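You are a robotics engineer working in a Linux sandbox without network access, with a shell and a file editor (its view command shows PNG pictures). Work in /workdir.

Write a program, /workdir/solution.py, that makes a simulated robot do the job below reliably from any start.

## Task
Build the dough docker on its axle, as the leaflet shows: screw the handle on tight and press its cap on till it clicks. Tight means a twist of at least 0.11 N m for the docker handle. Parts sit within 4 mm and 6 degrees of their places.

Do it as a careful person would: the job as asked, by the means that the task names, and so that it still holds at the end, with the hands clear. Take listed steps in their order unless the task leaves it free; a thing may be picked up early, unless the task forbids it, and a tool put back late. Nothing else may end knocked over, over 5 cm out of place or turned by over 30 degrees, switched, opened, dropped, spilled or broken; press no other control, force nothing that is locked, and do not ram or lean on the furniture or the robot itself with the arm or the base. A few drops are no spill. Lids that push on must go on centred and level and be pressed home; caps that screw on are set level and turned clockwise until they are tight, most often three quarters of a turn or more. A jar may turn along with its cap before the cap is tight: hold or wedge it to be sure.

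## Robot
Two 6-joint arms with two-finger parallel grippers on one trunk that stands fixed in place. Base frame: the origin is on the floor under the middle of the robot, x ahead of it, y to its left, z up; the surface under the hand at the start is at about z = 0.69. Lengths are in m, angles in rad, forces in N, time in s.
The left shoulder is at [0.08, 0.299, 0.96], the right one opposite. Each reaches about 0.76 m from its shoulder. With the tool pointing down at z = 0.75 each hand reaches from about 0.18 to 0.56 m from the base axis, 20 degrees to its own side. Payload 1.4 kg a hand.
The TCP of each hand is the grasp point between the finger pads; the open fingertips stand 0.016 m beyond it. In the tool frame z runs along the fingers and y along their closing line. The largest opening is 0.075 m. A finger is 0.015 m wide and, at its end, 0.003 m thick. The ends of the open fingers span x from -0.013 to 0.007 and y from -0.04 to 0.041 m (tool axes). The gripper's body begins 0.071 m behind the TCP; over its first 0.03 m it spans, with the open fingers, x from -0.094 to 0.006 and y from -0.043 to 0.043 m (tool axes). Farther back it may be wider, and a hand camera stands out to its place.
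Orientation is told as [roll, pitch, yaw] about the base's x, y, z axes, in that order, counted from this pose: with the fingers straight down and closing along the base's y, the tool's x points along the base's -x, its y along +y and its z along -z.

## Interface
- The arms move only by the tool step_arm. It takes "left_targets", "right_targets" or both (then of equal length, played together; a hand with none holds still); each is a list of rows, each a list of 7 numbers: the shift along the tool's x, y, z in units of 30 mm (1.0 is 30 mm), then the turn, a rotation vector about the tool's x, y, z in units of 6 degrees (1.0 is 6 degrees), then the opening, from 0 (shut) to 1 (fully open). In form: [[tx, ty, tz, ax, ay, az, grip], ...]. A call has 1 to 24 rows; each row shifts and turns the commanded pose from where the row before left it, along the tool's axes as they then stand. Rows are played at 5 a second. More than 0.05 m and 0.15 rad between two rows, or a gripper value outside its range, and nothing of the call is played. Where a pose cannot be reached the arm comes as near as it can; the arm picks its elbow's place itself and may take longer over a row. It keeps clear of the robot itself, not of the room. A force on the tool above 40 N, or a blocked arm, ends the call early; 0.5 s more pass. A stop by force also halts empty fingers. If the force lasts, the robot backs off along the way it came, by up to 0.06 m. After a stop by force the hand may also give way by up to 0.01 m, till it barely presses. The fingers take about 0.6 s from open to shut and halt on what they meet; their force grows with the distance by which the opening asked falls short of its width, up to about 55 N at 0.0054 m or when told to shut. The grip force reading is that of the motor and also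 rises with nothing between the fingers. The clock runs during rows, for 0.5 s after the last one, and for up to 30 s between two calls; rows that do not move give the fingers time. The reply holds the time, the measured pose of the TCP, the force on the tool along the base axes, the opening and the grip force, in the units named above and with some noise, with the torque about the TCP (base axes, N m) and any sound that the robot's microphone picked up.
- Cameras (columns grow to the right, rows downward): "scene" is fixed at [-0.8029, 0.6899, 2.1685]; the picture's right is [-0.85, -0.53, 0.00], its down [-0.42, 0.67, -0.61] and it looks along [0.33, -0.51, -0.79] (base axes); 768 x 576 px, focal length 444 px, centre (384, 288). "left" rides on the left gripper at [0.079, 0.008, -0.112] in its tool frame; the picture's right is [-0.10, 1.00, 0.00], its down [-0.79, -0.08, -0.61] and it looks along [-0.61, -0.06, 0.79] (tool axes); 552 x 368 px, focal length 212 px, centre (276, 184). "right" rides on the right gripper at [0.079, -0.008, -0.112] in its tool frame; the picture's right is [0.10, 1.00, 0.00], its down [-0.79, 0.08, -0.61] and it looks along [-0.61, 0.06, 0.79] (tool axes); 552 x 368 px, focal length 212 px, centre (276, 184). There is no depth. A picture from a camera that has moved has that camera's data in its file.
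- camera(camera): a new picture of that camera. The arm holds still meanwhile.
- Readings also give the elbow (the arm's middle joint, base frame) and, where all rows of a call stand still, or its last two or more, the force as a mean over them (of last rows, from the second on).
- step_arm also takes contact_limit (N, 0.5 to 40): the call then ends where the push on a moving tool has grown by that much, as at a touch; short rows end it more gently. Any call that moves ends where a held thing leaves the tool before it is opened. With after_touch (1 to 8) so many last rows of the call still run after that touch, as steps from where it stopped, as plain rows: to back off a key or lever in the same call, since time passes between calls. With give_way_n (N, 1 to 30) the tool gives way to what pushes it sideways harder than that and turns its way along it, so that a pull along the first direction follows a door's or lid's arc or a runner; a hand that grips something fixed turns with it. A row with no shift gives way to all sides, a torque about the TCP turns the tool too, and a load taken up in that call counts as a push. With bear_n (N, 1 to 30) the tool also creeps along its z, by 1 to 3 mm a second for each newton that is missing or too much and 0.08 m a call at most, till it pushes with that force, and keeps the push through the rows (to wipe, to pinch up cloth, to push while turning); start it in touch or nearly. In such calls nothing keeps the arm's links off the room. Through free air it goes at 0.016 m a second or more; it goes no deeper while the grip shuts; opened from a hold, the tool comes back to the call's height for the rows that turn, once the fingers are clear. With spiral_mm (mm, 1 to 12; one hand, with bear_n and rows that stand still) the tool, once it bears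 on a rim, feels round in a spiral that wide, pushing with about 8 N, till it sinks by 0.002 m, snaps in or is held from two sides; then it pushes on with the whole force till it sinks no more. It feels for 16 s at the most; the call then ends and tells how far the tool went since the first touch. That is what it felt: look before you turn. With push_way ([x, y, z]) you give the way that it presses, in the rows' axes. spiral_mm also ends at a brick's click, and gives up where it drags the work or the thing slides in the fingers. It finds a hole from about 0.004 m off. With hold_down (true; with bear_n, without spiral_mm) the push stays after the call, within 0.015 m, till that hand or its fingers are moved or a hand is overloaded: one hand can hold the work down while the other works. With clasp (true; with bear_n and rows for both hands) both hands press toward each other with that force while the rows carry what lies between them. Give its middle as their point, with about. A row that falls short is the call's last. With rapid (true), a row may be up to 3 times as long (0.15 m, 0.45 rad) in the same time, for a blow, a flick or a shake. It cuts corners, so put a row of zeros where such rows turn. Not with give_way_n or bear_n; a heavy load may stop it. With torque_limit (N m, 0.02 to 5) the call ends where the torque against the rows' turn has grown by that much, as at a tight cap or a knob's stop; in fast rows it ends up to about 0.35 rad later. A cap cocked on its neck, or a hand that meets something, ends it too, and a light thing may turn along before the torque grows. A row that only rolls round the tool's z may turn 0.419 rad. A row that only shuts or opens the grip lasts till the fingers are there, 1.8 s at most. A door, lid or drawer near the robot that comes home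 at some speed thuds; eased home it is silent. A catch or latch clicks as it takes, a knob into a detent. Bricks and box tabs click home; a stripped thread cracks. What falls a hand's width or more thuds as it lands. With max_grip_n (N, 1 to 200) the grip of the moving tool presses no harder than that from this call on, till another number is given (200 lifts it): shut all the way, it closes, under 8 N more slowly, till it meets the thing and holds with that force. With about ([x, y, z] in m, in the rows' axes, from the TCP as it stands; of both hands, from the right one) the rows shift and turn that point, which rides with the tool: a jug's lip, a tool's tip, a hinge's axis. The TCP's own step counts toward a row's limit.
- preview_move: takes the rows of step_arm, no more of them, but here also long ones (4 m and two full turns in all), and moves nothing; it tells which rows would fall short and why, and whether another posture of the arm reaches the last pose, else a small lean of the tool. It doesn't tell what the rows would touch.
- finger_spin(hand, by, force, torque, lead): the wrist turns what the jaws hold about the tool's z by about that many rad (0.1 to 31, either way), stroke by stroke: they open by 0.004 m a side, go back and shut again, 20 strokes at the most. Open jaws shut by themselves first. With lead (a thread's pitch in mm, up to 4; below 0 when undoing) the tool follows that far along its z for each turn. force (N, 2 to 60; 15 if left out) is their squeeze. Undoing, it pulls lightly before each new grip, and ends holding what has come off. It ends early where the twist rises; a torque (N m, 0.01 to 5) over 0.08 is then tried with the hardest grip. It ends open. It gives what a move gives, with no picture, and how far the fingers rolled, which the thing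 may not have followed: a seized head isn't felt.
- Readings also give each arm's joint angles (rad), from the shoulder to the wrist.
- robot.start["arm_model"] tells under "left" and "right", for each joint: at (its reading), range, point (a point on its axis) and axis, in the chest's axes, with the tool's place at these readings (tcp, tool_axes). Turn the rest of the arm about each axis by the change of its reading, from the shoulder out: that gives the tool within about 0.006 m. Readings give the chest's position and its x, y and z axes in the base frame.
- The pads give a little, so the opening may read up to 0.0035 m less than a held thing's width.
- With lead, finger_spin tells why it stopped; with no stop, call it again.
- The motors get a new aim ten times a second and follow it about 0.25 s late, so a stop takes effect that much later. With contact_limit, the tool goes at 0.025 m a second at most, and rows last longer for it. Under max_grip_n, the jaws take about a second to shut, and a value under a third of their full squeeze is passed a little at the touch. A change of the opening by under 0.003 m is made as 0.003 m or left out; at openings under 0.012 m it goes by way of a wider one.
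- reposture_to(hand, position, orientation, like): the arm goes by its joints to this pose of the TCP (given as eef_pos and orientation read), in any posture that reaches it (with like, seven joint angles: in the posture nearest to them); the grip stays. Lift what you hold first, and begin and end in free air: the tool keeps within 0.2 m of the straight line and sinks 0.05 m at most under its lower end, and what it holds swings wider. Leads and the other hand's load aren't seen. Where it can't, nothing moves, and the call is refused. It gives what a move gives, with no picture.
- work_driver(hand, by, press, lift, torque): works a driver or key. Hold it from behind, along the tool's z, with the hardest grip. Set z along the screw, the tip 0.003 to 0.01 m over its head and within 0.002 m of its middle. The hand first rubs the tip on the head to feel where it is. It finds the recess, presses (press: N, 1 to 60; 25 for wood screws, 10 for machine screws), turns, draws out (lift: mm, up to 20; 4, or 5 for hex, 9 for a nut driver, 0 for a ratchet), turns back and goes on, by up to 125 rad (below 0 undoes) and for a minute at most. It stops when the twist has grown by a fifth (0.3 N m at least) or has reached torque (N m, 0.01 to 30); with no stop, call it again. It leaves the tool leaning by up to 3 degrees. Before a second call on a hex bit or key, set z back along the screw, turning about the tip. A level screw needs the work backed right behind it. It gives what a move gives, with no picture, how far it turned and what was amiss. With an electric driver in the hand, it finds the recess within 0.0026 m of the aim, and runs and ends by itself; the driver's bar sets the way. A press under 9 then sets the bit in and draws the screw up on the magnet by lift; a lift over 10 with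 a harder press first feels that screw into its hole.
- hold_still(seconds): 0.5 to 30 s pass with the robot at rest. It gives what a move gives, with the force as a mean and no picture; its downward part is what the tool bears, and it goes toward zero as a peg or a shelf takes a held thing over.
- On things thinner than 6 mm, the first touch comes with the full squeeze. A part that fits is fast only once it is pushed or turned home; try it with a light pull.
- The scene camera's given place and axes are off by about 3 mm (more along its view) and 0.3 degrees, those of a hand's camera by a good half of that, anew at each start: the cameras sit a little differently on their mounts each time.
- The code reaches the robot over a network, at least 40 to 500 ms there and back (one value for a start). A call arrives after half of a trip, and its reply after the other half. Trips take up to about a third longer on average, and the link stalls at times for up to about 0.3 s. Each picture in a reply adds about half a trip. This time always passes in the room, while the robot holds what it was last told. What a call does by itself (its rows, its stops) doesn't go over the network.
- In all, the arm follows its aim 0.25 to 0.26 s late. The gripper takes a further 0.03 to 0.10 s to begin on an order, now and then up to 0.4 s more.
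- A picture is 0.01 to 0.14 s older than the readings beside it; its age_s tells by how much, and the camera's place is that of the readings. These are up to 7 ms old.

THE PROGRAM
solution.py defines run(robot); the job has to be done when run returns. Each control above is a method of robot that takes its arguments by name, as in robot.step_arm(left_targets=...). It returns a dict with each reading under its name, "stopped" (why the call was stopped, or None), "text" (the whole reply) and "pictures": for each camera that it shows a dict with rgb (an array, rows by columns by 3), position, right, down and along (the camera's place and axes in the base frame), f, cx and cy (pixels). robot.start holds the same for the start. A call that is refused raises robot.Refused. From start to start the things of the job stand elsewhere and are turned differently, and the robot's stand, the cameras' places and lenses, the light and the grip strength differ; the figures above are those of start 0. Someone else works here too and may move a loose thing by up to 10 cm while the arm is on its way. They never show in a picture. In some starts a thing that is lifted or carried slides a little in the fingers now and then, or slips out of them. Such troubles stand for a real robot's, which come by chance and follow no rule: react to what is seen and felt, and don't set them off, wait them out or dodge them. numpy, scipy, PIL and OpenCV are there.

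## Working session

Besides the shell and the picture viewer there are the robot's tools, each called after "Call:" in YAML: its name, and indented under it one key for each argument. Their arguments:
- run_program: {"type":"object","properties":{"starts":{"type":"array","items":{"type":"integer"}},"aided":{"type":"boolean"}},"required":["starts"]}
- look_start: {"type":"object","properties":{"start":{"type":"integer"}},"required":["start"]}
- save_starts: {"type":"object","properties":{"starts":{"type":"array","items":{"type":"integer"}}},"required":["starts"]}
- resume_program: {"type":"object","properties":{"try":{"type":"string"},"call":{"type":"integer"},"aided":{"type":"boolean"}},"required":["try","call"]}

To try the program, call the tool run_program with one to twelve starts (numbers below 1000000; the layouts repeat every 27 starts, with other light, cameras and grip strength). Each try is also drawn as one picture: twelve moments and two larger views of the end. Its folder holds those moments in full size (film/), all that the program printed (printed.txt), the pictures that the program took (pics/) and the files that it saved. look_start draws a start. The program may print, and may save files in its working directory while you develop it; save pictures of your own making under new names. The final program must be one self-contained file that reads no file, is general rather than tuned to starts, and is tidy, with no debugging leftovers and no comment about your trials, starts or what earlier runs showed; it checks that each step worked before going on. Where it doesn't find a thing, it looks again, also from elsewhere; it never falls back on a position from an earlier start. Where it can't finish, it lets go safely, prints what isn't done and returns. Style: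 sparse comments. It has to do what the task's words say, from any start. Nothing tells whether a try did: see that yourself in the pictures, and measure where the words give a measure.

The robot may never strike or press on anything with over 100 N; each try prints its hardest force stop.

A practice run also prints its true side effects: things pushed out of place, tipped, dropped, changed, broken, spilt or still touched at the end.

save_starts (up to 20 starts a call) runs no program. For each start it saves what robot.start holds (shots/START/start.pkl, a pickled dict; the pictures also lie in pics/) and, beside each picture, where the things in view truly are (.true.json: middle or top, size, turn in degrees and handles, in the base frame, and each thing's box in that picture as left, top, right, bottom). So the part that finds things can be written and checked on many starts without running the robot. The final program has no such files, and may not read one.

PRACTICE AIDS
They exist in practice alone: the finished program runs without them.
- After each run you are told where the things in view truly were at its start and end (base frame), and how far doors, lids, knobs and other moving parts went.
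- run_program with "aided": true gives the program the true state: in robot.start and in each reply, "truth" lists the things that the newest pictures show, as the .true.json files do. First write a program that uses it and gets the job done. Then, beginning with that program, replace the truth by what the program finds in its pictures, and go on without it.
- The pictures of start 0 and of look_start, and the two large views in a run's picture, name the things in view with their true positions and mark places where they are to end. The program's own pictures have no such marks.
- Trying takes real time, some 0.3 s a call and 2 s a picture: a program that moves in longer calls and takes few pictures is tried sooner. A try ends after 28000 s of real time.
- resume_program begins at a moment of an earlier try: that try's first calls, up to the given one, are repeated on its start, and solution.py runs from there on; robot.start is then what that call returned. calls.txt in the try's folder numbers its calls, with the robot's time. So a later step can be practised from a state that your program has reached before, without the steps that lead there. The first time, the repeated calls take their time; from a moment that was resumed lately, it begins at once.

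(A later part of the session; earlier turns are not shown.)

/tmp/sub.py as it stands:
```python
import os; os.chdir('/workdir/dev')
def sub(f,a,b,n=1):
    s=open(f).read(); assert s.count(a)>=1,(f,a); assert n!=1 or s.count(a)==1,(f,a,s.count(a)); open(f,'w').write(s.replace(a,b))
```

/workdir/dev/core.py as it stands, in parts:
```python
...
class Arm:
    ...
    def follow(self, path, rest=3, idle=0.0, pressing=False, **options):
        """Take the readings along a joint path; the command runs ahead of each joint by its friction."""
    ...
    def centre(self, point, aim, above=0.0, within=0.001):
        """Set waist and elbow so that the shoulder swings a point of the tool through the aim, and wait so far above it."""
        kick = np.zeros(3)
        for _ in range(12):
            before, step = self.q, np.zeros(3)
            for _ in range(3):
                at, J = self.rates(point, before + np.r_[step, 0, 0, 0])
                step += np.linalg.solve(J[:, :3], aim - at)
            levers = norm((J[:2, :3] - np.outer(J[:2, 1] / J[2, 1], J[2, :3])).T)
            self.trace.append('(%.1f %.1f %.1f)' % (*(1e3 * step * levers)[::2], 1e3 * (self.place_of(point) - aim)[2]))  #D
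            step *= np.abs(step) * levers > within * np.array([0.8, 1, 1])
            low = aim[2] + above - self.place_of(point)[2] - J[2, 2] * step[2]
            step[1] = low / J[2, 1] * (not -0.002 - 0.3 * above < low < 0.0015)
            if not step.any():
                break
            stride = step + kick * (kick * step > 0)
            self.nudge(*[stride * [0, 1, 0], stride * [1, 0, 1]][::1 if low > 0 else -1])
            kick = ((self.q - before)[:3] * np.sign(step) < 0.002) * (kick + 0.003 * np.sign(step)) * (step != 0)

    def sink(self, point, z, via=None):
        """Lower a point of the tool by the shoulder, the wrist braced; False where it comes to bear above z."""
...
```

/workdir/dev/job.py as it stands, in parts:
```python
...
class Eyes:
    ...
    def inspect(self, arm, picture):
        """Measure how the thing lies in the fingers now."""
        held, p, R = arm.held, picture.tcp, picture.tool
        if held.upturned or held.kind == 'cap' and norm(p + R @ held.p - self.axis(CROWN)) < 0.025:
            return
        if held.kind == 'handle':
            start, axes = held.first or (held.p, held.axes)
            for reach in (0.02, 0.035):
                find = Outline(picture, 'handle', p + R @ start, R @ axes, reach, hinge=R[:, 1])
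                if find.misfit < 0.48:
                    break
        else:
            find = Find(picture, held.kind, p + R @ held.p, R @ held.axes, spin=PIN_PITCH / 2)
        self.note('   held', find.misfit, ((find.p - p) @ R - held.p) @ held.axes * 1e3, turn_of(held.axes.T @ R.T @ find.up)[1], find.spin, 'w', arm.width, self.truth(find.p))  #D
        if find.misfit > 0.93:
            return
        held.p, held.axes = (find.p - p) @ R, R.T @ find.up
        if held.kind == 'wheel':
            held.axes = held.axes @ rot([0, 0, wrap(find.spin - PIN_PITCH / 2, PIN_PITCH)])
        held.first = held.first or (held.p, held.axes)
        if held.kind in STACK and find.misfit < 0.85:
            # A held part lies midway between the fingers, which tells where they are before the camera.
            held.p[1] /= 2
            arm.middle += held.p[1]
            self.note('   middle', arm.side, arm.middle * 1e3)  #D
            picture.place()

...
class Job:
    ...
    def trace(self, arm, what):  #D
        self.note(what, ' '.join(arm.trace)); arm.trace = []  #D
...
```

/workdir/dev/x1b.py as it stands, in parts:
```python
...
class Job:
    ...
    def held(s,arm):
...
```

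```bash
cd /workdir/dev; sed -n 420,720p job.py
```

```text
        else:
            yaws = [snap('wheel', ahead - 0.25, self.room.block.spin) + k * PIN_PITCH for k in (0, 1, -1)]
            turns, heights = (0,), (TIP + 0.1, TIP + 0.05) if held.kind == 'cap' else (TIP + 0.035, TIP - 0.065)
        for yaw in yaws:
            postures = (arm.solve(*held.carry(eyes.axis(z), yaw + turn)) for z in heights for turn in turns)
            if all(arm.ease(q) > 0.012 and self.room.gaps(arm, q, 0.06, ['arm', 'axle', 'stack'])[0].min() > 0.012
                   for q in postures):
                return yaw
        return None

    def lean_for(self, kind):
        for lean in (0.38, 0.45, 0.52, 0.59):
            if self.over_axle(Held(kind, grip_point(kind), tool(0, lean - self.shortfall).T)) is not None:
                return lean
        return 0.65

    def miss(self, mark):
        self.eyes.forget(mark)
        self.lost.append((mark.kind, mark.p))
        raise Trouble(f'the {mark.kind} is not where it was')

    def sight(self, arm, mark, touch=None):
        """Where the thing lies as seen from the hand; a touch counts unless a finger may have met the thing instead."""
        find = self.eyes.look(arm, mark).get(mark)
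        if not find:
            self.miss(mark)
        excess = 0.0
        if touch and abs(self.offset(arm, mark.p)[1]) < 0.005:
            self.note('touch', touch.excess()[0] * 1e3)  #D
            excess = self.map.feel(touch)
        return self.map.pictures[-1].hit(find.uv, mark.p[2] + excess)

    def offset(self, arm, p):
        """How far the fingers are ahead of a place, to its left and above it."""
        return (arm.place_of(PINCH) - p) @ rot([0, 0, arm.yaw()])

    def land(self, arm, p, floor, above, within, steep=True):
        """Set the fingertips down on what stands this high at a place."""
        tip = arm.fingertip()
        free = arm.lower(PINCH, np.r_[p[:2], floor + (arm.place_of(PINCH) - arm.place_of(tip))[2]], above, within, steep)
        self.trace(arm, 'land')  #D
        self.note('landed', self.offset(arm, p) * 1e3, 'tip %.1f' % (1e3 * (arm.place_of(tip)[2] - floor)), arm.force, self.truth(p))  #D
        return None if free else Touch(arm, tip, floor)

    def straddle(self, arm, mark, p):
        """Set the open fingers on the board either side of a thing: the touch tells the height, a look the place."""
        touch = self.land(arm, p, BOARD, 0.012, 0.002)
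        for slack in () if mark.on_side else (0.002, 0.0035, 0.005):
            p = self.sight(arm, mark, touch)
            (ahead, aside, _), high = self.offset(arm, p), arm.place_of(arm.fingertip())[2] - BOARD
            self.note('seen', self.offset(arm, p) * 1e3, high * 1e3)  #D
            if abs(ahead) < slack and abs(aside) < 0.003 and high < 0.0016:
                break
            touch = self.land(arm, p, BOARD, 0.005 if abs(aside) < 0.004 else 0.012, 0.001)
        return p

    def wedge(self, arm, mark, p):
        """Feel for a wheel's top, then set the fingertips between its pins, which show where to aim from then on."""
        touch, floor = self.land(arm, p, BOARD + 0.009, 0.008, 0.002), BOARD + 0.0042
        arm.centre(PINCH, arm.place_of(PINCH), 0.0045, 1)
        arm.jaws(opening('wheel'))
        p, shift = self.sight(arm, mark, touch), 0.0
        for retry in (0.0015, -0.001, 0.003, 0.0):
            aim = p + rot([0, 0, arm.yaw()]) @ [arm.bite + shift, -0.003 * arm.sweep(arm.q)[1], 0]
            self.land(arm, aim, floor, 0.008, 0.001, steep=False)
            p = self.sight(arm, mark)
            (ahead, aside, _), high = self.offset(arm, p), arm.place_of(arm.fingertip())[2] - floor
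            self.note('seen', self.offset(arm, p) * 1e3, high * 1e3, 'aim', (arm.bite + shift) * 1e3)  #D
            if abs(ahead - 0.0015) < 0.004 and abs(aside) < 0.003 and high < 0.0008:
                arm.bite += 0.4 * (ahead - 0.0013 - arm.bite)
                break
            if high < 0.0028:
                shift = retry
        return p

    def flank(self, arm, mark, _):
        """Bring the open fingers round the handle."""
        R = arm.pose()[1]
        arm.glide(self.sight(arm, mark) - R @ CLASP, R, step=0.005)
        p = self.sight(arm, mark)
        arm.centre(CLASP, p)
        return p

    def approach(self, mark, arm, R, p, width):
        """Bring the hand over p for a try at a thing; planning shuns that pose from now on, unless the try works."""
        self.misses.append((arm, mark.p.copy(), R))
        mark.failures += 1
        self.room.park(self.arms[arm is self.left])
        arm.grip = width / OPENING
        self.room.travel(arm, arm.solve(p + LIFT, R))

    def pick(self, mark, arm, yaw, lean):
        kind, R, point = mark.kind, tool(yaw, lean), grip_point(mark.kind, mark.on_side)
        self.approach(mark, arm, R, mark.p - R @ point, 0.018 if kind == 'wheel' else opening(kind))
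        p = self.sight(arm, mark)
        if kind == 'cap' and self.eyes.tumbled(kind) and not mark.upturned and self.eyes.hollow(p):
            mark.upturned = True
            raise Trouble('the cap lies upside down')
        R = tool(snap(kind, yaw, mark.spin), lean)
        arm.move(p - R @ point + 0.022 * UP, R, step=0.006)
        p = (self.flank if point is CLASP else self.wedge if kind == 'wheel' else self.straddle)(arm, mark, p)
        if point is PINCH and arm.place_of(arm.fingertip())[2] > BOARD + 0.007:
            raise Trouble(f'the fingers do not get down beside the {kind}')
        arm.jaws(0, max_grip_n=35)
        self.note('shut', arm.width, (arm.place_of(point) - p) * 1e3, arm.force)  #D
        if arm.width < 0.3 * WIDTHS[kind]:
            self.miss(mark)
        if abs(arm.width - WIDTHS[kind]) > 0.002:
            raise Trouble(f'the {kind} was not gripped well')
        self.eyes.forget(mark)
        self.misses.pop()
        at, R = arm.pose()
        tip = -np.sign(lean) * np.pi / 2 * (mark.on_side or mark.upturned)
        arm.held = Held(kind, (p - at) @ R * [1, 0, 1], R.T @ rot([0, 0, arm.yaw()]) @ rot([0, tip, 0]))
        arm.held.upturned = mark.upturned
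        self.rise(arm)
        self.eyes.look(arm)

    def rise(self, arm, lift=LIFT):
        """Take the hand straight up, or else up and back toward its shoulder."""
        p, R = arm.pose()
        goals = [p + lift - back * heading(bearing(arm, p)) for back in (0, 0.004, 0.01, 0.02)]
        arm.move(next((goal for goal in goals if arm.line(goal, R)), goals[0]), R)

    def spare(self, kind, places):
        """How far a thing's edge would be from the block, the other things and the board's rim at these places."""
        x, y, _ = self.room.local(places).T
        gaps = [outside(np.abs(x) - 0.038, np.abs(y) - 0.038), self.room.inland(places)]
        gaps += [norm((places - m.p)[:, :2]) - radius_of(m.kind) for m in self.map.marks if m.here and m.kind in WIDTHS]
        return np.min(gaps, 0) - radius_of(kind)

    def havens(self, mark):
        """Short straight ways to places where a hand can take a thing well, or to which it may be pushed over."""
        kind, lean, found = mark.kind, self.lean_for(mark.kind), []
        if mark.on_side:
            ways = np.outer([0.04] if mark is self.staged else [0.04, -0.04], heading(mark.spin))
            spare = self.spare(kind, mark.p + ways)
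            return ways[spare >= min(spare.max(), 0.015)]
        for distance in (0.04, 0.06, 0.09, 0.12, 0.15, 0.18):
            for angle in np.arange(12) * np.pi / 6:
                way = np.r_[mark.p[:2], BOARD + half(kind)] + np.outer(np.linspace(0, distance, 12), heading(angle))
                spare, spot = self.spare(kind, way), Mark(kind, way[-1], (0.01, 0.01, 2e-4))
                spot.spin = mark.spin
                if spare[-1] > 0.015 and spare.min() > min(spare[0], 0.005) - 0.001 and any(
                        self.stance(arm, spot, lean)[0] > 0.02 for arm, lean in ((self.left, lean), (self.right, 0.35))):
                    found.append(spot.p - mark.p)
            if len(found) > 3:
                break
        return found

    def slide_plan(self, mark):
        """The room there is for sliding a thing to a better place, and with which arm and tool axes, and where to."""
        poses, mark.here = [], False
        leans, rolls = (-0.65, -0.35, 0, 0.2, 0.45, 0.7), (0, 0.3, -0.3, 0.6, -0.6)
        for arm, turn, lean, roll in itertools.product(self.arms, np.arange(-8, 9) * 0.3, leans, rolls):
            R = tool(bearing(arm, mark.p) + turn, lean, roll)
            # Level fingertips have no corner to catch in a bore.
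            if (lean or roll) and norm((mark.p - arm.base)[:2]) < 0.7:
                cost = 0.001 * abs(turn) + 0.004 * abs(roll) + 0.004 * abs(lean - 0.4)
                poses.append((self.leeway(arm, mark, R, half(mark.kind) * UP), cost, arm, R))
        plans = [(-1.0, -1.0)]
        for way in self.havens(mark):
            for _, cost, arm, R in sorted(poses, key=lambda pose: pose[1] - pose[0])[:25]:
                gap = min(self.leeway(arm, mark, R, hook(mark, way) + share * way) for share in (0, 0.5, 1))
                plans.append((gap - cost - 0.05 * norm(way) + 0.003 * R[:, 0] @ way / norm(way), gap, arm, R, way))
        mark.here = True
        return max(plans, key=lambda plan: plan[0])[1:]

    def dip(self, arm, mark, p, tips):
        """Set the shut fingertips into a part's bore, or else on its top right behind that."""
        for _ in range(3):
            arm.lower(FINGERTIPS, p + tips, 0.008, 0.0015)
            self.trace(arm, 'hook')  #D
            self.note('hooked', (arm.place_of(FINGERTIPS) - p - tips) * 1e3, arm.force, self.truth(p))  #D
            find = (arm.place_of(FINGERTIPS) - p - tips) @ mark.up[:, 2] > -0.0025 and self.eyes.look(arm, mark).get(mark)
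            if not find:
                break
            at, picture = arm.place_of(FINGERTIPS) - tips, self.map.pictures[-1]
            ray = picture.rays(find.uv)
            p = picture.p + ray * ((at - picture.p) @ mark.up[:, 2]) / (ray @ mark.up[:, 2])
            self.note('hooked seen', (at - p) * 1e3)  #D
            if norm(at - p) < 0.0028:
                break

    def slide(self, mark, arm, R, way):
        """Draw a thing along with the shut fingertips in its bore; push the cap before them, and what stands on its rim over."""
        tips = hook(mark, way)
        self.approach(mark, arm, R, mark.p + tips - R @ FINGERTIPS, 0.0)
        arm.move(self.sight(arm, mark) + tips - R @ FINGERTIPS + 0.022 * UP, R, step=0.006)
        p = self.sight(arm, mark)
        if mark.kind == 'cap' or mark.on_side:
            arm.glide(p + tips - R @ FINGERTIPS, R, step=0.004)
            self.note('hooked', (arm.place_of(FINGERTIPS) - p - tips) * 1e3, arm.force, self.truth(p))  #D
            arm.shoot()  #D
            arm.glide(p + tips * [0.7, 0.7, 1] + way - R @ FINGERTIPS, R, step=0.004)
        else:
            self.dip(arm, mark, p, tips)
            at, R = arm.pose()
            arm.glide(at + way, R, step=0.004, pressing=True, bear_n=2, push_way=[float(x) for x in -R[2]])
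            arm.restart()
            arm.upset.add(mark.kind)
        self.eyes.forget(mark)
        self.lost.append((mark.kind, p + way))
        self.note('drawn', (arm.place_of(FINGERTIPS) - p - way - tips) * 1e3, arm.force)  #D
        arm.shoot()  #D
        self.rise(arm)
        self.eyes.look(arm)
        self.note('slid', self.truth(p + way))  #D

    def free_spot(self, arm):
        """A mark on the board where this hand can set its load down and the left can take it well; and the yaw for that."""
        held, block = arm.held, self.room.block
        grid = np.mgrid[-0.15:0.151:0.02, -0.38:0.381:0.02, 0:1].reshape(3, -1).T @ rot([0, 0, block.spin]).T
        spots = grid + np.r_[block.p[:2], BOARD + half(held.kind)]
        for mark in self.map.marks:
            if mark.here and mark is not self.eyes.tip:
                keep = 0.08 if mark is block else radius_of(mark.kind) + 0.022
                spots = spots[norm((spots - mark.p)[:, :2]) > radius_of(held.kind) + keep]
        reaches = ((arm, 0.42 + 0.25 * min(held.lean(), 0), 1.1), (self.left, 0.42, 1.0))
        cost = 0.3 * norm(spots - arm.pose()[0]) + sum(w * np.abs(norm((spots - a.base)[:, :2]) - r) for a, r, w in reaches)
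        cost += np.maximum(0.08 - self.room.inland(spots), 0)
        if self.staged:
            cost -= norm(spots - self.staged.p) < 0.012
        best, lean = (TIGHT, None), self.lean_for(held.kind)
        for p in spots[np.argsort(cost)][:120]:
            mark = Mark(held.kind, p, (0.004, 0.004, 2e-4))
            mark.spin = snap(held.kind, 0, 0) + bearing(self.left, p)
            gap, yaw = self.stance(arm, mark, held.safe_lean())
            if gap > best[0]:
                best = max(best, (min(gap, self.stance(self.left, mark, lean)[0]), (mark, yaw)), key=lambda b: b[0])
            if best[0] > 0.02:
                break
        if not best[1]:
            raise Trouble('no free place to set a thing down')
        self.note('put', best[1][0].p, best[1][1], best[0])  #D
        return best[1]

    def put(self, arm):
        held = arm.held
        mark, yaw = self.free_spot(arm)
        self.room.park(self.arms[arm is self.left])
        self.room.travel(arm, arm.solve(*held.carry(mark.p + LIFT, yaw)))
        self.eyes.look(arm)
        arm.glide(*held.carry(mark.p + 0.01 * UP, yaw), step=0.006)
        arm.sink(held.p, mark.p[2] - 0.01)
        self.trace(arm, 'set')  #D
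        if held.upturned:
            mark.p[2], mark.up, mark.spin = BOARD + radius_of(held.kind), ON_SIDE, yaw
        self.staged = self.map.add(held.kind, np.r_[arm.place_of(held.p)[:2], mark.p[2]], mark.spread)
        self.staged.up, self.staged.spin = mark.up, mark.spin
        arm.release(opening(held.kind))
        self.rise(arm)
        if held.kind == 'handle':
            self.room.posts['handle'] = (self.staged.p, 0.018, BOARD + 0.07)
        self.sight(arm, self.staged)

    def recount(self):
        """Look for what has gone missing."""
        while self.lost:
            kind, place = self.lost.pop()
            self.eyes.search(kind, self.due[kind], place)

    def surest(self):
        """Of each kind the marks that were seen most, as many as are still due."""
        return [m for kind, count in self.due.items() for m in sorted(self.map.of(kind), key=lambda m: -m.hits)[:count]]

    def choose(self, marks):
        """The best of these things to take, with its plan; None where one had to be slid to a better place first."""
        sure, tip = self.surest(), self.eyes.tip
        marks = sorted(marks, key=lambda m: (m.failures, m is not self.staged, m not in sure, m.hits < 3, norm(m.p - tip.p)))
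        best = (-1.0,)
        for mark in marks:
            gap, *plan = self.plan(mark)
            best = max(best, (gap, mark, *plan), key=lambda b: b[0])
            if gap > ROOMY:
                break
        for mark in marks:
            if best[0] < SNUG and mark.kind in SHAPES:
                gap, *plan = self.slide_plan(mark)
                self.note('slide plan', mark.p, gap, plan and (plan[0].side, plan[1][:, 2], plan[2]))  #D
                if gap > max(best[0], BARELY):
                    self.slide(mark, *plan)
                    return None
        if best[0] < BARELY:
            raise Trouble(f'a {marks[0].kind} cannot be reached')
        return best[1:]

    def clear_block(self):
        """While the axle is bare, move away what could not be taken well beside a full one."""
        tip, posts = self.eyes.tip, self.room.posts
        for _ in range(5):
            self.recount()
            posts['stack'] = (tip.p, PIN_RADIUS, CROWN)
            cramped = [m for m in self.surest() if norm((m.p - tip.p)[:2]) < 0.1 and self.plan(m)[0] < SNUG]
            del posts['stack']
            if not cramped:
                break
            plan = self.choose(cramped)
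            if plan:
                self.pick(*plan)
                self.put(plan[1])
```

```bash
cd /workdir/dev; sed -n 720,1000p job.py; grep -n "def plausible" -A18 vis.py
```

```text
                self.put(plan[1])

    def fetch(self, kind):
        """Get a thing of this kind into the left hand; returns the yaw for the work on the axle."""
        for _ in range(5):
            self.recount()
            if not self.eyes.search(kind, 1, self.eyes.tip.p, thorough=True):
                raise Trouble(f'no {kind} was found')
            plan = self.choose(self.map.of(kind))
            if not plan:
                continue
            _, arm, _, lean = plan
            self.pick(*plan)
            yaw = self.over_axle(arm.held) if arm is self.left else None
            if yaw is not None:
                return yaw
            if arm is self.left and arm.held.lean() < lean == self.lean_for(kind):
                self.shortfall += 0.03
            self.put(arm)
        raise Trouble(f'the {kind} could not be brought to the axle')

    def hover(self, yaw, top, aside):
        """Hold the thing over the axle, so far ahead and to the left of it, with its underside just over this height."""
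        arm, eyes, held = self.left, self.eyes, self.left.held
        low, shift = top + half(held.kind) + 0.006, rot([0, 0, yaw]) @ np.r_[aside, 0]
        if norm(arm.place_of(held.p) - eyes.axis(low)) > 0.04:
            self.room.travel(arm, arm.solve(*held.carry(eyes.axis(low + 0.025), yaw)))
        else:
            self.rise(arm, 0.008 * UP)
            arm.move(*held.carry(eyes.axis(low + 0.025), yaw))
        eyes.look(arm)
        arm.move(*held.carry(eyes.axis(low) + shift, yaw), step=0.005)
        eyes.look(arm)
        aim = eyes.axis(top + half(held.kind)) + shift
        arm.centre(held.p, aim, 0.006)
        self.note('hover', aside, eyes.tip.p, self.truth(eyes.axis(0.81)))  #D
        return aim

    def gauge(self, yaw, top):
        """Rest the held thing's rim on top of the axle; returns the height that the model gives for its underside there."""
        arm, held = self.left, self.left.held
        if arm.sink(held.p, self.hover(yaw, top, (0, RIMS[held.kind]))[2] - 0.009):
            self.map.loosen(self.eyes.tip)
            raise Trouble('the top of the axle was not felt')
        self.trace(arm, 'gauge')  #D
        touch = Touch(arm, held.p - half(held.kind) * held.axes[:, 2], top)
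        self.note('gauged', touch.excess()[0] * 1e3)  #D
        if held.kind == 'flange':
            self.map.feel(touch)
        return top + touch.excess()[0]

    def mate(self, yaw, top, depth):
        """Slip the held thing over the top of the axle, at least this deep."""
        arm = self.left
        for aside in ((0, 0), (0.0025, 0), (-0.0025, 0), (0, 0.002), (0, -0.002), (0.005, 0), (-0.005, 0)):
            aim = self.hover(yaw, top, aside) - depth * UP
            free = arm.sink(arm.held.p, aim[2])
            self.trace(arm, 'mate')  #D
            if free:
                return aim
        self.map.loosen(self.eyes.tip)
        raise Trouble(f'the {arm.held.kind} does not go on')

    def grasp(self, kind):
        """How the left hand means to hold a thing."""
        return Held(kind, grip_point(kind), tool(0, self.lean_for(kind)).T)

    def facing(self, grip):
        yaw = self.over_axle(grip)
        if yaw is None:
            raise Trouble('the hand cannot work on the axle')
        return yaw

    def watch(self, kind, z, turn=0.0):
        """Have the empty left hand stand just before the axle at this height."""
        arm, grip = self.left, self.grasp(kind)
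        off = arm.place_of(grip.p) - self.eyes.axis(z)
        if turn or abs(norm(off[:2]) - 0.05) > 0.015 or abs(off[2]) > 0.02:
            yaw = self.facing(grip) + turn
            self.room.park(self.right)
            self.room.travel(arm, arm.solve(*grip.carry(self.eyes.axis(z) - 0.05 * heading(yaw), yaw)))

    def thread(self, yaw):
        """Put the held part over the tip and take it down as far as the hand can follow."""
        arm, held, eyes = self.left, self.left.held, self.eyes
        if eyes.top == COLLAR:
            self.gauge(yaw, TIP)
        aim = np.r_[self.mate(yaw, TIP, 0.01)[:2], max(eyes.top + half(held.kind) + 0.006, TIP - 0.062)]
        R = arm.pose()[1]
        arm.glide(aim - R @ held.p, R, step=0.004, pressing=True)
        self.note('lower', aim[2], (arm.place_of(held.p) - aim) * 1e3, arm.force)  #D

    def threaded(self, kind, sure):
        eyes = self.eyes
        self.watch(kind, max(eyes.top + 0.025, TIP - 0.047))
        seen, known = eyes.stacked(self.left, kind), len(self.map.of(kind))
        if not (sure and seen) and (eyes.search(kind, max(known + 1, self.due[kind]), eyes.tip.p) or not (sure or seen)):
            return False
        eyes.top, eyes.last = eyes.top + 2 * half(kind), kind
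        self.room.posts['stack'] = (eyes.tip.p, PIN_RADIUS, eyes.top)
        return True

    def swing(self, grip, z, yaw, **options):
        """Take the hand round the axle to this yaw; False where the twist stops it."""
        arm = self.left
        path, start = [arm.q], arm.yaw()
        for turn in np.linspace(0, wrap(yaw - start), int(abs(wrap(yaw - start)) / 0.09) + 2)[1:]:
            path.append(arm.solve(*grip.carry(self.eyes.axis(z), start + turn), path[-1]))
            if path[-1] is None:
                raise Trouble('the hand cannot go round the axle')
        return arm.follow(path[1:], rest=2, **options)

    def seat_handle(self, yaw):
        arm = self.left
        aim = self.mate(yaw, self.gauge(yaw, TIP), 0.004)
        arm.sink(arm.held.p, aim[2] - 0.008)
        self.trace(arm, 'seat')  #D
        self.swing(arm.held, arm.place_of(arm.held.p)[2] - 0.001, yaw - np.pi / 2, pressing=True, torque_limit=TWIST)
        self.note('first stroke', arm.place_of(arm.held.p), arm.yaw(), arm.force, arm.torque)  #D

    def seated(self, kind, _, bottom=SEATED):
        for turn in (0.0, -0.8, -1.4):
            with suppress(Trouble):
                self.watch(kind, bottom + 0.05, turn)
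            if self.eyes.mounted(self.left, bottom):
                self.note('seated', self.eyes.tip.p, self.eyes.tip.spin, self.truth(self.eyes.tip.p))  #D
                return True
        return False

    def tighten(self):
        """Turn the handle by quarter turns until the twist stops the hand, and stops a short trial stroke too."""
        arm, eyes, grip = self.left, self.eyes, self.grasp('handle')
        first, z, stops = self.facing(grip), SEATED + 0.034, 0
        yaw = snap('handle', first - np.pi / 4 + 0.15, eyes.tip.spin)
        p, R = grip.carry(eyes.axis(z), yaw)
        arm.grip = opening('handle') / OPENING
        self.room.travel(arm, arm.solve(p - 0.05 * heading(yaw) + 0.015 * UP, R))
        arm.move(p, R)
        for _ in range(40):
            arm.centre(CLASP, eyes.axis(z), within=0.003)
            arm.jaws(0, max_grip_n=35)
            if abs(arm.width - WIDTHS['handle']) > 0.003:
                raise Trouble('the handle was not gripped well')
            start = arm.yaw()
            goal = start - 0.4 if stops else min(first - np.pi / 2, start - 0.3)
            # A handle that stays behind wedges the jaws apart.
            free = self.swing(grip, z, goal, pressing=True, torque_limit=TWIST) and arm.width < WIDTHS['handle'] + 0.0018
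            self.turned += start - arm.yaw()
            stops = 0 if free else stops + 1
            self.note('stroke', start, arm.yaw(), stops, (arm.place_of(CLASP) - eyes.axis(z)) * 1e3, arm.width, arm.force, arm.torque)  #D
            arm.release(opening('handle'))
            if stops >= (2 if self.turned > 6 * np.pi else 4):
                return
            self.swing(grip, z, snap('handle', first - np.pi / 4 + 0.15, arm.yaw()))
        raise Trouble('the handle does not get tight')

    def seat_cap(self, yaw):
        arm = self.left
        self.clicks = arm.clicks
        try:
            self.mate(yaw, self.gauge(yaw, CROWN), 0.003)
            arm.push(15)
        except Trouble:
            if arm.clicks == self.clicks:
                raise
        self.note('pushed', arm.clicks - self.clicks, arm.place_of(PINCH), arm.force)  #D

    def capped(self, kind, _):
        """Whether the cap has clicked, if need be under a harder push of the fingertips."""
        arm, eyes = self.left, self.eyes
        tips = Held(kind, FINGERTIPS, self.grasp(kind).axes)
        self.room.posts['axle'] = (eyes.tip.p, 0.018, CROWN + 0.006)
        arm.shoot(); self.note('cap', self.truth(self.eyes.axis(CROWN)))  #D
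        for force in (15, 19, 23):
            if arm.clicks > self.clicks:
                break
            p, R = tips.carry(eyes.axis(CROWN + 0.012), self.facing(tips))
            arm.grip = 0.0
            self.room.travel(arm, arm.solve(p + 0.02 * UP, R))
            eyes.look(arm)
            arm.move(p, R, step=0.005)
            arm.centre(FINGERTIPS, eyes.axis(CROWN + 0.004), 0.006)
            arm.push(force)
            self.note('pressed', arm.clicks - self.clicks, arm.place_of(FINGERTIPS), arm.force)  #D
            arm.move(p + 0.02 * UP, R)
        return arm.clicks > self.clicks

    def recover(self):
        """Get both hands empty and into free air."""
        for arm in self.arms:
            p, R = arm.pose()
            close = self.eyes.tip and norm((p - self.eyes.tip.p)[:2]) < 0.035
            if arm.held:
                clear = self.room.posts['axle'][2] + half(arm.held.kind) + 0.025 if close else BOARD + half(arm.held.kind) + 0.04
                if p[2] < clear:
                    self.rise(arm, (clear + 0.013 - p[2]) * UP)
                self.put(arm)
            elif close:
                if arm.grip < 0.01:
                    arm.release(0.052)
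                arm.move(p - 0.05 * heading(arm.yaw()) + 0.015 * UP, R)
            elif p[2] < BOARD + 0.06:
                arm.release(arm.width + 0.008 if arm.grip < 0.01 and arm.width > 0.01 else max(arm.width, 0.015))
                self.rise(arm)

    def attempt(self, step, *what):
        """Free the hands and do a step, again where it goes wrong."""
        for _ in range(8):
            try:
                self.recover()
                return step(*what)
            except (Trouble, ValueError, cv2.error) as trouble:
                self.note('TROUBLE', trouble)  #D
                if not isinstance(trouble, Trouble): import traceback; self.note('Error', traceback.format_exc())  #D
                last = trouble
                if isinstance(trouble, Dropped):
                    self.lost.append((trouble.kind, trouble.place))
        raise last

    def bring(self, kind, place):
        """Fetch a thing, place it on the axle and let go; False where it slips out there before that."""
        yaw = self.fetch(kind)
        try:
            place(yaw)
        except Dropped as trouble:
            if norm((trouble.place - self.eyes.tip.p)[:2]) > 0.04:
                raise
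            self.note('DROPPED', trouble, self.left.place_of(PINCH))  #D
            return False
        self.left.release(opening(kind))
        return True

    def fit(self, kind, place, check):
        for _ in range(4):
            if self.attempt(check, kind, self.attempt(self.bring, kind, place)):
                self.due[kind] -= 1
                self.todo.pop(0)
                return
            self.note('TROUBLE check failed', kind)  #D
            self.lost.append((kind, self.eyes.tip.p))
        raise Trouble(f'the {kind} does not stay on the axle')

    def build(self):
        self.attempt(self.eyes.survey)
        for m in self.map.marks: self.note('mark', m.kind, m.hits, m.p, m.spin, self.truth(m.p))  #D
        self.lost += [(kind, self.eyes.tip.p) for kind in self.due]
        with suppress(Trouble):
            self.attempt(self.clear_block)
        self.note('CLEARED')  #D
        for kind in STACK:
            self.fit(kind, self.thread, self.threaded)
        self.fit('handle', self.seat_handle, self.seated)
        self.attempt(self.tighten)
        if not self.attempt(self.seated, 'handle', True, SHOULDER):
            raise Trouble('the handle is not seen on the axle')
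        self.todo.pop(0)
        self.fit('cap', self.seat_cap, self.capped)

    def retire(self):
        """Set down what is held and take both hands away."""
        for arm in self.arms:
            try:
                self.attempt(self.room.park, arm)
            except Trouble:
                if arm.held:
                    arm.sink(arm.held.p, BOARD - 0.01)
                    arm.release(OPENING)
                self.attempt(self.room.park, arm)


def run(robot):
    robot = Rec(robot)  #D
    job = Job(robot)
    for stage in (job.build, job.retire):
        try:
            stage()
        except Exception as trouble:
            print(f'Stopped: {trouble}.')
            import traceback; robot.note(traceback.format_exc())  #D
    print('Not done: ' + ', '.join(job.todo) + '.' if job.todo else 'The docker is built.')
    robot.note('END', job.todo); robot.save(); print(' ' * 2500)  #D
173:    def plausible(self, limit=0.78, expected=False):
174-        if self.misfit > limit or warmth(self.ground) - warmth(self.colour) < 0.12:
175-            return False
176-        if self.kind == 'spacer':
177-            return min(warmth(self.colour), warmth(self.side)) < BLUE
178-        top, side = self.colour.sum() / self.ground.sum(), self.side.sum() / self.ground.sum()
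179-        dark = top < 0.6 or top < 0.9 and (side < 0.6 or expected)
180-        return -0.3 < warmth(self.colour) < 0.45 and (dark if self.kind == 'cap' else top > 0.6)
181-
182-
183-def from_above(picture, z, cell=0.002):
184-    """The picture redrawn on a level plane: colours, validity and the place of each cell."""
185-    steps = np.arange(-0.48, 0.48, cell, dtype=np.float32)
186-    places = np.stack(np.meshgrid(picture.p[0] + steps, picture.p[1] + steps, [z]), -1)[:, :, 0]
187-    uv = picture.pixels(places).astype(np.float32)
188-    valid = cv2.remap(picture.free.astype(np.float32), uv, None, cv2.INTER_NEAREST) > 0
189-    valid &= norm(places - picture.p) < min(0.55, 3.2 * (picture.p[2] - z))
190-    x, y, width, height = cv2.boundingRect(valid.astype(np.uint8))
191-    box = np.s_[y:y + max(height, 2), x:x + max(width, 2)]
```

```bash
cd /workdir; ls; ls tries | tail -20; ls tries/039_start1004; sed -n 50,70p tries/039_start1004/calls.txt | cut -c1-400
```

```text
__pycache__
dev
pics
runs
shots
solution.py
start0ls: cannot access 'tries': No such file or directory
ls: cannot access 'tries/039_start1004': No such file or directory
sed: can't read tries/039_start1004/calls.txt: No such file or directory
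```

```bash
cd /workdir; ls runs | tail -20; ls runs/039_start1004; sed -n 50,70p runs/039_start1004/calls.txt | cut -c1-400
```

```text
038_start125
039_start1000
039_start1001
039_start1002
039_start1003
039_start1004
039_start1005
039_start1006
039_start1007
040_start1004
040_start1011
040_start1016
040_start1019
040_start1022
040_start1023
040_start1025
040_start1031
041_start1004
042_start1004
043_start1004
calls.txt
film
film.png
pics
printed.txt
solution.py
50 170.0 s step_arm
51 172.1 s step_arm
52 174.6 s step_arm
53 177.0 s step_arm
54 179.1 s step_arm
55 181.3 s step_arm
56 183.6 s step_arm
57 185.4 s step_arm
58 187.1 s step_arm
59 187.5 s camera
60 190.8 s step_arm
61 193.6 s step_arm
62 194.9 s step_arm
63 198.2 s step_arm
64 201.0 s step_arm
65 203.8 s step_arm
66 211.7 s step_arm
67 216.0 s step_arm
68 223.7 s step_arm
69 229.4 s step_arm
70 230.5 s step_arm
```

```bash
cd /workdir/dev; cp core.py core_v9.py; cp vis.py vis_v9.py
PYTHONPATH=/tmp python3 - <<'EOF'
from sub import *
sub('core.py', """            if not step.any():
                break
            stride""", """            if not step.any():
                break
            if step[1] and abs(J[2, 2] * step[2]) > 0.008:
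                # Either joint may stick, so the hand is not lowered on the strength of an unchecked lift.
                step *= [0, 1, 0] if low > 0 else [1, 0, 1]
            stride""")
sub('job.py', """        arm.sink(held.p, mark.p[2] - 0.01)
        self.trace(arm, 'set')  #D
""", """        arm.sink(held.p, mark.p[2] - 0.01)
        arm.follow([arm.q], rest=1, pressing=True)
        self.trace(arm, 'set')  #D
""")
sub('job.py', """        if find.misfit > 0.93:
            return
""", """        if find.misfit > 0.93 or held.kind != 'handle' and abs((find.p - p) @ R[:, 1]) > 0.0045:
            return
""")
sub('vis.py', "dark = top < 0.6 or top < 0.9 and (side < 0.6 or expected)", "dark = top < 0.6 or sum([top < 0.9, side < 0.6, expected]) >= 2")
EOF
grep -n "top < 0.6" vis.py; ./mk.sh job.py; cat sum.sh; cat /tmp/t60.py
```

```text
179:        dark = top < 0.6 or sum([top < 0.9, side < 0.6, expected]) >= 2
#!/bin/bash
for d in /workdir/runs/$1_start*; do echo "== $(basename $d) $(tail -1 $d/notes.txt | cut -c1-150)"; grep -h "TROUBLE\|DROPPED\|Error\|tipped\|slid \|STOP.*force\|crack\|thud" $d/notes.txt | sed 's/  */ /g' | cut -c1-${2:-130} | head -${3:-12}; done
import pickle,numpy as np,glob,sys,re
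np.set_printoptions(precision=3,suppress=True,linewidth=200)
allf=[]
for b in sys.argv[1:]:
  for d in sorted(glob.glob('runs/%s_start*'%b)):
    try: L=pickle.load(open(d+'/log.pkl','rb'))
    except Exception: continue
    notes={}
    for l in open(d+'/notes.txt'):
        m=re.match(r'\[(\d+)\] +(\S+)',l)
        if m: notes.setdefault(int(m[1]),m[2])
    out=[]
    for i,(n,kw,r) in enumerate(L):
        if n!='step_arm': continue
        s='left' if 'left_targets' in kw else 'right'
        rows=np.array(kw[s+'_targets'])
        if len(kw)>1 or not np.abs(rows[:,:6]).any(): continue
        f=np.linalg.norm(r[s+'_contact_force'])
        long=np.abs(rows[:,:3]).sum()*0.03>0.03
        if long:
            allf.append(f)
            if f>6:
                j=min(k for k in notes if k>=i)
                out.append('%d:%s%.0f z%.3f %s'%(i,s[0],f,r[s+'_eef_pos'][2],notes[j]))
    print(d[5:],'; '.join(out[:12]))
print(np.percentile(allf,[50,90,99,99.5]))
```

Call:
run_program:
  starts: [221,236,239,228,226,233,235,240]
  aided: true

```text
start 221: the program ran to its end; ended at 1784 s after 788 calls; force stops 0; side effects: none; picture: runs/044_start221/film.png
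truly, at the start (base frame, m): end flange middle [0.304, 0.175, 0.706], turned -90.0 degrees; pin wheel middle [0.564, 0.284, 0.706], turned 18.0 degrees; spacer ring middle [0.519, 0.03, 0.706], turned -56.0 degrees; pin wheel middle [0.553, 0.4, 0.706], turned -122.0 degrees; spacer ring middle [0.509, -0.04, 0.706], turned -22.0 degrees; pin wheel middle [0.406, 0.462, 0.706], turned -53.0 degrees; spacer ring middle [0.524, -0.11, 0.706], turned 12.0 degrees; pin wheel middle [0.424, 0.236, 0.706], turned 5.0 degrees; spacer ring middle [0.373, 0.028, 0.706], turned 30.0 degrees; pin wheel middle [0.356, 0.367, 0.706], turned -155.0 degrees; spacer ring middle [0.429, -0.05, 0.706], turned 80.0 degrees; pin wheel middle [0.463, 0.552, 0.706], turned -168.0 degrees; spacer ring middle [0.444, -0.12, 0.706], turned 114.0 degrees; pin wheel middle [0.316, 0.253, 0.706], turned 74.0 degrees; end flange middle [0.304, 0.095, 0.706], turned 148.0 degrees; docker handle middle [0.484, -0.185, 0.737], turned -90.0 degrees
truly, at the end (base frame, m): end flange middle [0.409, 0.14, 0.779], turned -86.0 degrees; pin wheel middle [0.409, 0.14, 0.805], turned -30.0 degrees; pin wheel middle [0.408, 0.14, 0.822], turned 179.0 degrees; pin wheel middle [0.408, 0.14, 0.839], turned -120.0 degrees; pin wheel middle [0.409, 0.14, 0.788], turned 5.0 degrees; pin wheel middle [0.408, 0.14, 0.856], turned 157.0 degrees; pin wheel middle [0.409, 0.14, 0.889], turned 126.0 degrees; pin wheel middle [0.409, 0.14, 0.872], turned 128.0 degrees; end flange middle [0.409, 0.14, 0.898], turned 153.0 degrees; docker handle middle [0.409, 0.14, 0.942], turned 20.0 degrees; handle cap middle [0.409, 0.14, 0.975], turned -9.0 degrees; docker axle middle [0.409, 0.14, 0.81], turned -90.0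 degrees; floured tray middle [0.516, -0.528, 0.707], turned -88.0 degrees

start 236: the program ran to its end; ended at 1778 s after 829 calls; force stops 0; side effects: none; picture: runs/044_start236/film.png
truly, at the start (base frame, m): end flange middle [0.304, 0.175, 0.706], turned -90.0 degrees; pin wheel middle [0.376, 0.24, 0.706], turned 0.0 degrees; spacer ring middle [0.519, 0.03, 0.706], turned -56.0 degrees; pin wheel middle [0.588, 0.433, 0.706], turned 20.0 degrees; spacer ring middle [0.509, -0.04, 0.706], turned -22.0 degrees; pin wheel middle [0.585, 0.514, 0.706], turned 170.0 degrees; spacer ring middle [0.524, -0.11, 0.706], turned 12.0 degrees; pin wheel middle [0.236, 0.251, 0.706], turned -90.0 degrees; spacer ring middle [0.396, 0.034, 0.706], turned -153.0 degrees; pin wheel middle [0.398, 0.377, 0.706], turned 166.0 degrees; spacer ring middle [0.429, -0.05, 0.706], turned 80.0 degrees; pin wheel middle [0.357, 0.54, 0.706], turned 56.0 degrees; spacer ring middle [0.444, -0.12, 0.706], turned 114.0 degrees; pin wheel middle [0.282, 0.376, 0.706], turned -42.0 degrees; end flange middle [0.304, 0.095, 0.706], turned 148.0 degrees; docker handle middle [0.484, -0.185, 0.737], turned -90.0 degrees
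truly, at the end (base frame, m): end flange middle [0.408, 0.14, 0.779], turned -87.0 degrees; pin wheel middle [0.408, 0.14, 0.788], turned -29.0 degrees; pin wheel middle [0.408, 0.14, 0.822], turned -31.0 degrees; pin wheel middle [0.408, 0.139, 0.856], turned 88.0 degrees; pin wheel middle [0.408, 0.139, 0.889], turned -119.0 degrees; pin wheel middle [0.409, 0.14, 0.805], turned 118.0 degrees; pin wheel middle [0.409, 0.14, 0.839], turned -29.0 degrees; pin wheel middle [0.408, 0.139, 0.872], turned -91.0 degrees; end flange middle [0.408, 0.139, 0.898], turned 153.0 degrees; docker handle middle [0.409, 0.139, 0.942], turned 20.0 degrees; handle cap middle [0.409, 0.139, 0.975], turned -91.0 degrees; floured tray middle [0.496, -0.528, 0.707], turned -90.0 degrees; docker axle middle [0.409, 0.139, 0.81], turned -90.0 degrees

start 239: the program ran to its end; ended at 2098 s after 989 calls; force stops 1, the hardest at 40 N; side effects: none; picture: runs/044_start239/film.png
truly, at the start (base frame, m): end flange middle [0.354, 0.175, 0.706], turned -90.0 degrees; pin wheel middle [0.579, 0.345, 0.706], turned 74.0 degrees; spacer ring middle [0.569, 0.03, 0.706], turned -56.0 degrees; pin wheel middle [0.594, 0.533, 0.706], turned -114.0 degrees; spacer ring middle [0.559, -0.04, 0.706], turned -22.0 degrees; pin wheel middle [0.558, 0.228, 0.706], turned 175.0 degrees; spacer ring middle [0.574, -0.11, 0.706], turned 12.0 degrees; pin wheel middle [0.487, 0.556, 0.706], turned 96.0 degrees; spacer ring middle [0.489, 0.025, 0.706], turned 46.0 degrees; pin wheel middle [0.484, 0.365, 0.706], turned 63.0 degrees; spacer ring middle [0.479, -0.05, 0.706], turned 80.0 degrees; pin wheel middle [0.377, 0.506, 0.706], turned -34.0 degrees; spacer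 ring middle [0.494, -0.12, 0.706], turned 114.0 degrees; pin wheel middle [0.345, 0.397, 0.706], turned 51.0 degrees; end flange middle [0.354, 0.095, 0.706], turned 148.0 degrees; docker handle middle [0.534, -0.185, 0.737], turned -90.0 degrees
truly, at the end (base frame, m): end flange middle [0.459, 0.14, 0.779], turned -118.0 degrees; pin wheel middle [0.459, 0.14, 0.822], turned 0.0 degrees; pin wheel middle [0.459, 0.14, 0.839], turned -175.0 degrees; pin wheel middle [0.459, 0.14, 0.788], turned 151.0 degrees; pin wheel middle [0.459, 0.14, 0.855], turned 28.0 degrees; pin wheel middle [0.459, 0.14, 0.805], turned 0.0 degrees; pin wheel middle [0.459, 0.14, 0.889], turned -93.0 degrees; pin wheel middle [0.459, 0.14, 0.872], turned -1.0 degrees; end flange middle [0.459, 0.14, 0.898], turned 134.0 degrees; docker handle middle [0.459, 0.14, 0.942], turned -67.0 degrees; handle cap middle [0.459, 0.14, 0.975], turned -50.0 degrees; docker axle middle [0.459, 0.14, 0.81], turned -90.0 degrees

start 228: the program ran to its end; ended at 1685 s after 808 calls; force stops 0; side effects: none; picture: runs/044_start228/film.png
truly, at the start (base frame, m): end flange middle [0.254, 0.225, 0.706], turned -90.0 degrees; pin wheel middle [0.481, 0.341, 0.706], turned -160.0 degrees; spacer ring middle [0.469, 0.08, 0.706], turned -56.0 degrees; pin wheel middle [0.246, 0.465, 0.706], turned -57.0 degrees; spacer ring middle [0.459, 0.01, 0.706], turned -22.0 degrees; pin wheel middle [0.513, 0.531, 0.706], turned 25.0 degrees; spacer ring middle [0.474, -0.06, 0.706], turned 12.0 degrees; pin wheel middle [0.523, 0.443, 0.706], turned 174.0 degrees; spacer ring middle [0.397, 0.068, 0.706], turned -27.0 degrees; pin wheel middle [0.349, 0.428, 0.706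], turned -21.0 degrees; spacer ring middle [0.379, 0.0, 0.706], turned 80.0 degrees; pin wheel middle [0.339, 0.547, 0.706], turned 73.0 degrees; spacer ring middle [0.394, -0.07, 0.706], turned 114.0 degrees; pin wheel middle [0.2, 0.344, 0.706], turned -20.0 degrees; end flange middle [0.254, 0.145, 0.706], turned 148.0 degrees; docker handle middle [0.434, -0.135, 0.737], turned -90.0 degrees
truly, at the end (base frame, m): end flange middle [0.359, 0.19, 0.898], turned -131.0 degrees; pin wheel middle [0.359, 0.19, 0.788], turned 152.0 degrees; pin wheel middle [0.359, 0.19, 0.889], turned -89.0 degrees; pin wheel middle [0.359, 0.19, 0.856], turned -62.0 degrees; pin wheel middle [0.359, 0.19, 0.822], turned 117.0 degrees; pin wheel middle [0.359, 0.19, 0.805], turned -93.0 degrees; pin wheel middle [0.359, 0.19, 0.839], turned -1.0 degrees; pin wheel middle [0.359, 0.19, 0.872], turned -90.0 degrees; end flange middle [0.359, 0.19, 0.779], turned 170.0 degrees; docker handle middle [0.359, 0.19, 0.942], turned 25.0 degrees; handle cap middle [0.359, 0.19, 0.975], turned 98.0 degrees; docker axle middle [0.359, 0.19, 0.81], turned -91.0 degrees; floured tray middle [0.449, -0.464, 0.707], turned -90.0 degrees; long wooden board middle [0.359, 0.19, 0.718], turned -90.0 degrees

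start 226: the program ran to its end; ended at 2263 s after 950 calls; force stops 0; side effects: none; picture: runs/044_start226/film.png
truly, at the start (base frame, m): end flange middle [0.354, 0.025, 0.706], turned -90.0 degrees; pin wheel middle [0.395, 0.134, 0.706], turned -137.0 degrees; spacer ring middle [0.569, -0.12, 0.706], turned -56.0 degrees; pin wheel middle [0.664, 0.301, 0.701], turned 109.0 degrees; spacer ring middle [0.559, -0.19, 0.706], turned -22.0 degrees; pin wheel middle [0.542, 0.321, 0.706], turned -93.0 degrees; spacer ring middle [0.574, -0.26, 0.706], turned 12.0 degrees; pin wheel middle [0.436, 0.334, 0.706], turned 173.0 degrees; spacer ring middle [0.489, -0.082, 0.706], turned -74.0 degrees; pin wheel middle [0.441, 0.228, 0.706], turned 19.0 degrees; spacer ring middle [0.479, -0.2, 0.706], turned 80.0 degrees; pin wheel middle [0.286, 0.144, 0.706], turned 148.0 degrees; spacer ring middle [0.494, -0.27, 0.706], turned 114.0 degrees; pin wheel middle [0.566, 0.239, 0.706], turned 166.0 degrees; end flange middle [0.354, -0.055, 0.706], turned 148.0 degrees; docker handle middle [0.534, -0.335, 0.737], turned -90.0 degrees
truly, at the end (base frame, m): end flange middle [0.459, -0.01, 0.779], turned -89.0 degrees; pin wheel middle [0.459, -0.01, 0.788], turned -151.0 degrees; pin wheel middle [0.459, -0.009, 0.889], turned 62.0 degrees; pin wheel middle [0.459, -0.01, 0.856], turned -147.0 degrees; spacer ring middle [0.458, -0.01, 0.881], turned 52.0 degrees; pin wheel middle [0.459, -0.01, 0.872], turned 121.0 degrees; pin wheel middle [0.459, -0.01, 0.822], turned 1.0 degrees; pin wheel middle [0.459, -0.01, 0.805], turned -173.0 degrees; pin wheel middle [0.459, -0.01, 0.839], turned 118.0 degrees; end flange middle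 [0.459, -0.009, 0.898], turned 155.0 degrees; docker handle middle [0.459, -0.01, 0.942], turned 7.0 degrees; handle cap middle [0.459, -0.01, 0.975], turned 102.0 degrees

start 233: the program ran to its end; ended at 1931 s after 927 calls; force stops 0; side effects: none; picture: runs/044_start233/film.png
truly, at the start (base frame, m): end flange middle [0.354, 0.125, 0.706], turned -90.0 degrees; pin wheel middle [0.604, 0.193, 0.706], turned 45.0 degrees; spacer ring middle [0.569, -0.02, 0.706], turned -56.0 degrees; pin wheel middle [0.585, 0.333, 0.706], turned -59.0 degrees; spacer ring middle [0.559, -0.09, 0.706], turned -22.0 degrees; pin wheel middle [0.481, 0.404, 0.706], turned 92.0 degrees; spacer ring middle [0.574, -0.16, 0.706], turned 12.0 degrees; pin wheel middle [0.486, 0.187, 0.706], turned -177.0 degrees; spacer ring middle [0.53, 0.088, 0.706], turned -18.0 degrees; pin wheel middle [0.484, 0.315, 0.706], turned 63.0 degrees; spacer ring middle [0.479, -0.1, 0.706], turned 80.0 degrees; pin wheel middle [0.365, 0.403, 0.706], turned -44.0 degrees; spacer ring middle [0.494, -0.17, 0.706], turned 114.0 degrees; pin wheel middle [0.299, 0.22, 0.706], turned -75.0 degrees; end flange middle [0.354, 0.045, 0.706], turned 148.0 degrees; docker handle middle [0.534, -0.235, 0.737], turned -90.0 degrees
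truly, at the end (base frame, m): end flange middle [0.458, 0.09, 0.779], turned -102.0 degrees; pin wheel middle [0.458, 0.09, 0.788], turned 6.0 degrees; pin wheel middle [0.459, 0.09, 0.855], turned -118.0 degrees; pin wheel middle [0.458, 0.09, 0.872], turned 34.0 degrees; pin wheel middle [0.459, 0.09, 0.822], turned -116.0 degrees; pin wheel middle [0.459, 0.091, 0.805], turned 36.0 degrees; pin wheel middle [0.459, 0.09, 0.889], turned -113.0 degrees; pin wheel middle [0.459, 0.09, 0.839], turned -88.0 degrees; end flange middle [0.459, 0.09, 0.898], turned 147.0 degrees; docker handle middle [0.459, 0.09, 0.942], turned 19.0 degrees; handle cap middle [0.459, 0.09, 0.975], turned 36.0 degrees

start 235: the program ran to its end; ended at 2003 s after 873 calls; force stops 0; side effects: none; picture: runs/044_start235/film.png
truly, at the start (base frame, m): end flange middle [0.254, 0.175, 0.706], turned -90.0 degrees; pin wheel middle [0.244, 0.34, 0.706], turned -160.0 degrees; spacer ring middle [0.469, 0.03, 0.706], turned -56.0 degrees; pin wheel middle [0.541, 0.414, 0.706], turned -45.0 degrees; spacer ring middle [0.459, -0.04, 0.706], turned -22.0 degrees; pin wheel middle [0.282, 0.426, 0.706], turned 117.0 degrees; spacer ring middle [0.474, -0.11, 0.706], turned 12.0 degrees; pin wheel middle [0.497, 0.209, 0.706], turned 12.0 degrees; spacer ring middle [0.407, -0.005, 0.706], turned -26.0 degrees; pin wheel middle [0.384, 0.365, 0.706], turned 63.0 degrees; spacer ring middle [0.379, -0.05, 0.706], turned 80.0 degrees; pin wheel middle [0.424, 0.472, 0.706], turned 60.0 degrees; spacer ring middle [0.394, -0.12, 0.706], turned 114.0 degrees; pin wheel middle [0.301, 0.538, 0.706], turned 10.0 degrees; end flange middle [0.254, 0.095, 0.706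], turned 148.0 degrees; docker handle middle [0.434, -0.185, 0.737], turned -90.0 degrees
truly, at the end (base frame, m): end flange middle [0.359, 0.14, 0.898], turned -65.0 degrees; pin wheel middle [0.359, 0.14, 0.889], turned -178.0 degrees; pin wheel middle [0.359, 0.14, 0.805], turned -96.0 degrees; pin wheel middle [0.359, 0.14, 0.872], turned 146.0 degrees; pin wheel middle [0.359, 0.14, 0.788], turned -28.0 degrees; pin wheel middle [0.359, 0.14, 0.839], turned 5.0 degrees; pin wheel middle [0.359, 0.14, 0.822], turned 0.0 degrees; pin wheel middle [0.359, 0.14, 0.855], turned -89.0 degrees; end flange middle [0.359, 0.14, 0.779], turned -167.0 degrees; docker handle middle [0.359, 0.14, 0.942], turned 16.0 degrees; handle cap middle [0.359, 0.14, 0.975], turned -174.0 degrees; floured tray middle [0.46, -0.506, 0.707], turned -87.0 degrees; docker axle middle [0.359, 0.14, 0.81], turned -90.0 degrees

start 240: the program ran to its end; ended at 1610 s after 775 calls; force stops 0; side effects: none; picture: runs/044_start240/film.png
truly, at the start (base frame, m): end flange middle [0.304, 0.175, 0.706], turned -90.0 degrees; pin wheel middle [0.541, 0.352, 0.706], turned -27.0 degrees; spacer ring middle [0.519, 0.03, 0.706], turned -56.0 degrees; pin wheel middle [0.292, 0.399, 0.706], turned 59.0 degrees; spacer ring middle [0.509, -0.04, 0.706], turned -22.0 degrees; pin wheel middle [0.55, 0.505, 0.706], turned 166.0 degrees; spacer ring middle [0.524, -0.11, 0.706], turned 12.0 degrees; pin wheel middle [0.43, 0.251, 0.706], turned 177.0 degrees; spacer ring middle [0.405, 0.005, 0.706], turned 101.0 degrees; pin wheel middle [0.434, 0.365, 0.706], turned 63.0 degrees; spacer ring middle [0.429, -0.05, 0.706], turned 80.0 degrees; pin wheel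 middle [0.382, 0.484, 0.706], turned 101.0 degrees; spacer ring middle [0.444, -0.12, 0.706], turned 114.0 degrees; pin wheel middle [0.331, 0.297, 0.706], turned 64.0 degrees; end flange middle [0.304, 0.095, 0.706], turned 148.0 degrees; docker handle middle [0.484, -0.185, 0.737], turned -90.0 degrees
truly, at the end (base frame, m): end flange middle [0.409, 0.139, 0.779], turned -85.0 degrees; pin wheel middle [0.409, 0.14, 0.839], turned -90.0 degrees; pin wheel middle [0.409, 0.14, 0.889], turned 87.0 degrees; pin wheel middle [0.409, 0.14, 0.872], turned 90.0 degrees; pin wheel middle [0.409, 0.139, 0.788], turned 153.0 degrees; pin wheel middle [0.409, 0.14, 0.822], turned 2.0 degrees; pin wheel middle [0.409, 0.14, 0.856], turned 31.0 degrees; pin wheel middle [0.409, 0.14, 0.805], turned 55.0 degrees; end flange middle [0.409, 0.14, 0.898], turned 143.0 degrees; docker handle middle [0.409, 0.14, 0.942], turned 21.0 degrees; handle cap middle [0.409, 0.14, 0.975], turned 92.0 degrees; floured tray middle [0.505, -0.508, 0.707], turned -87.0 degrees; docker axle middle [0.409, 0.14, 0.81], turned -90.0 degrees
```

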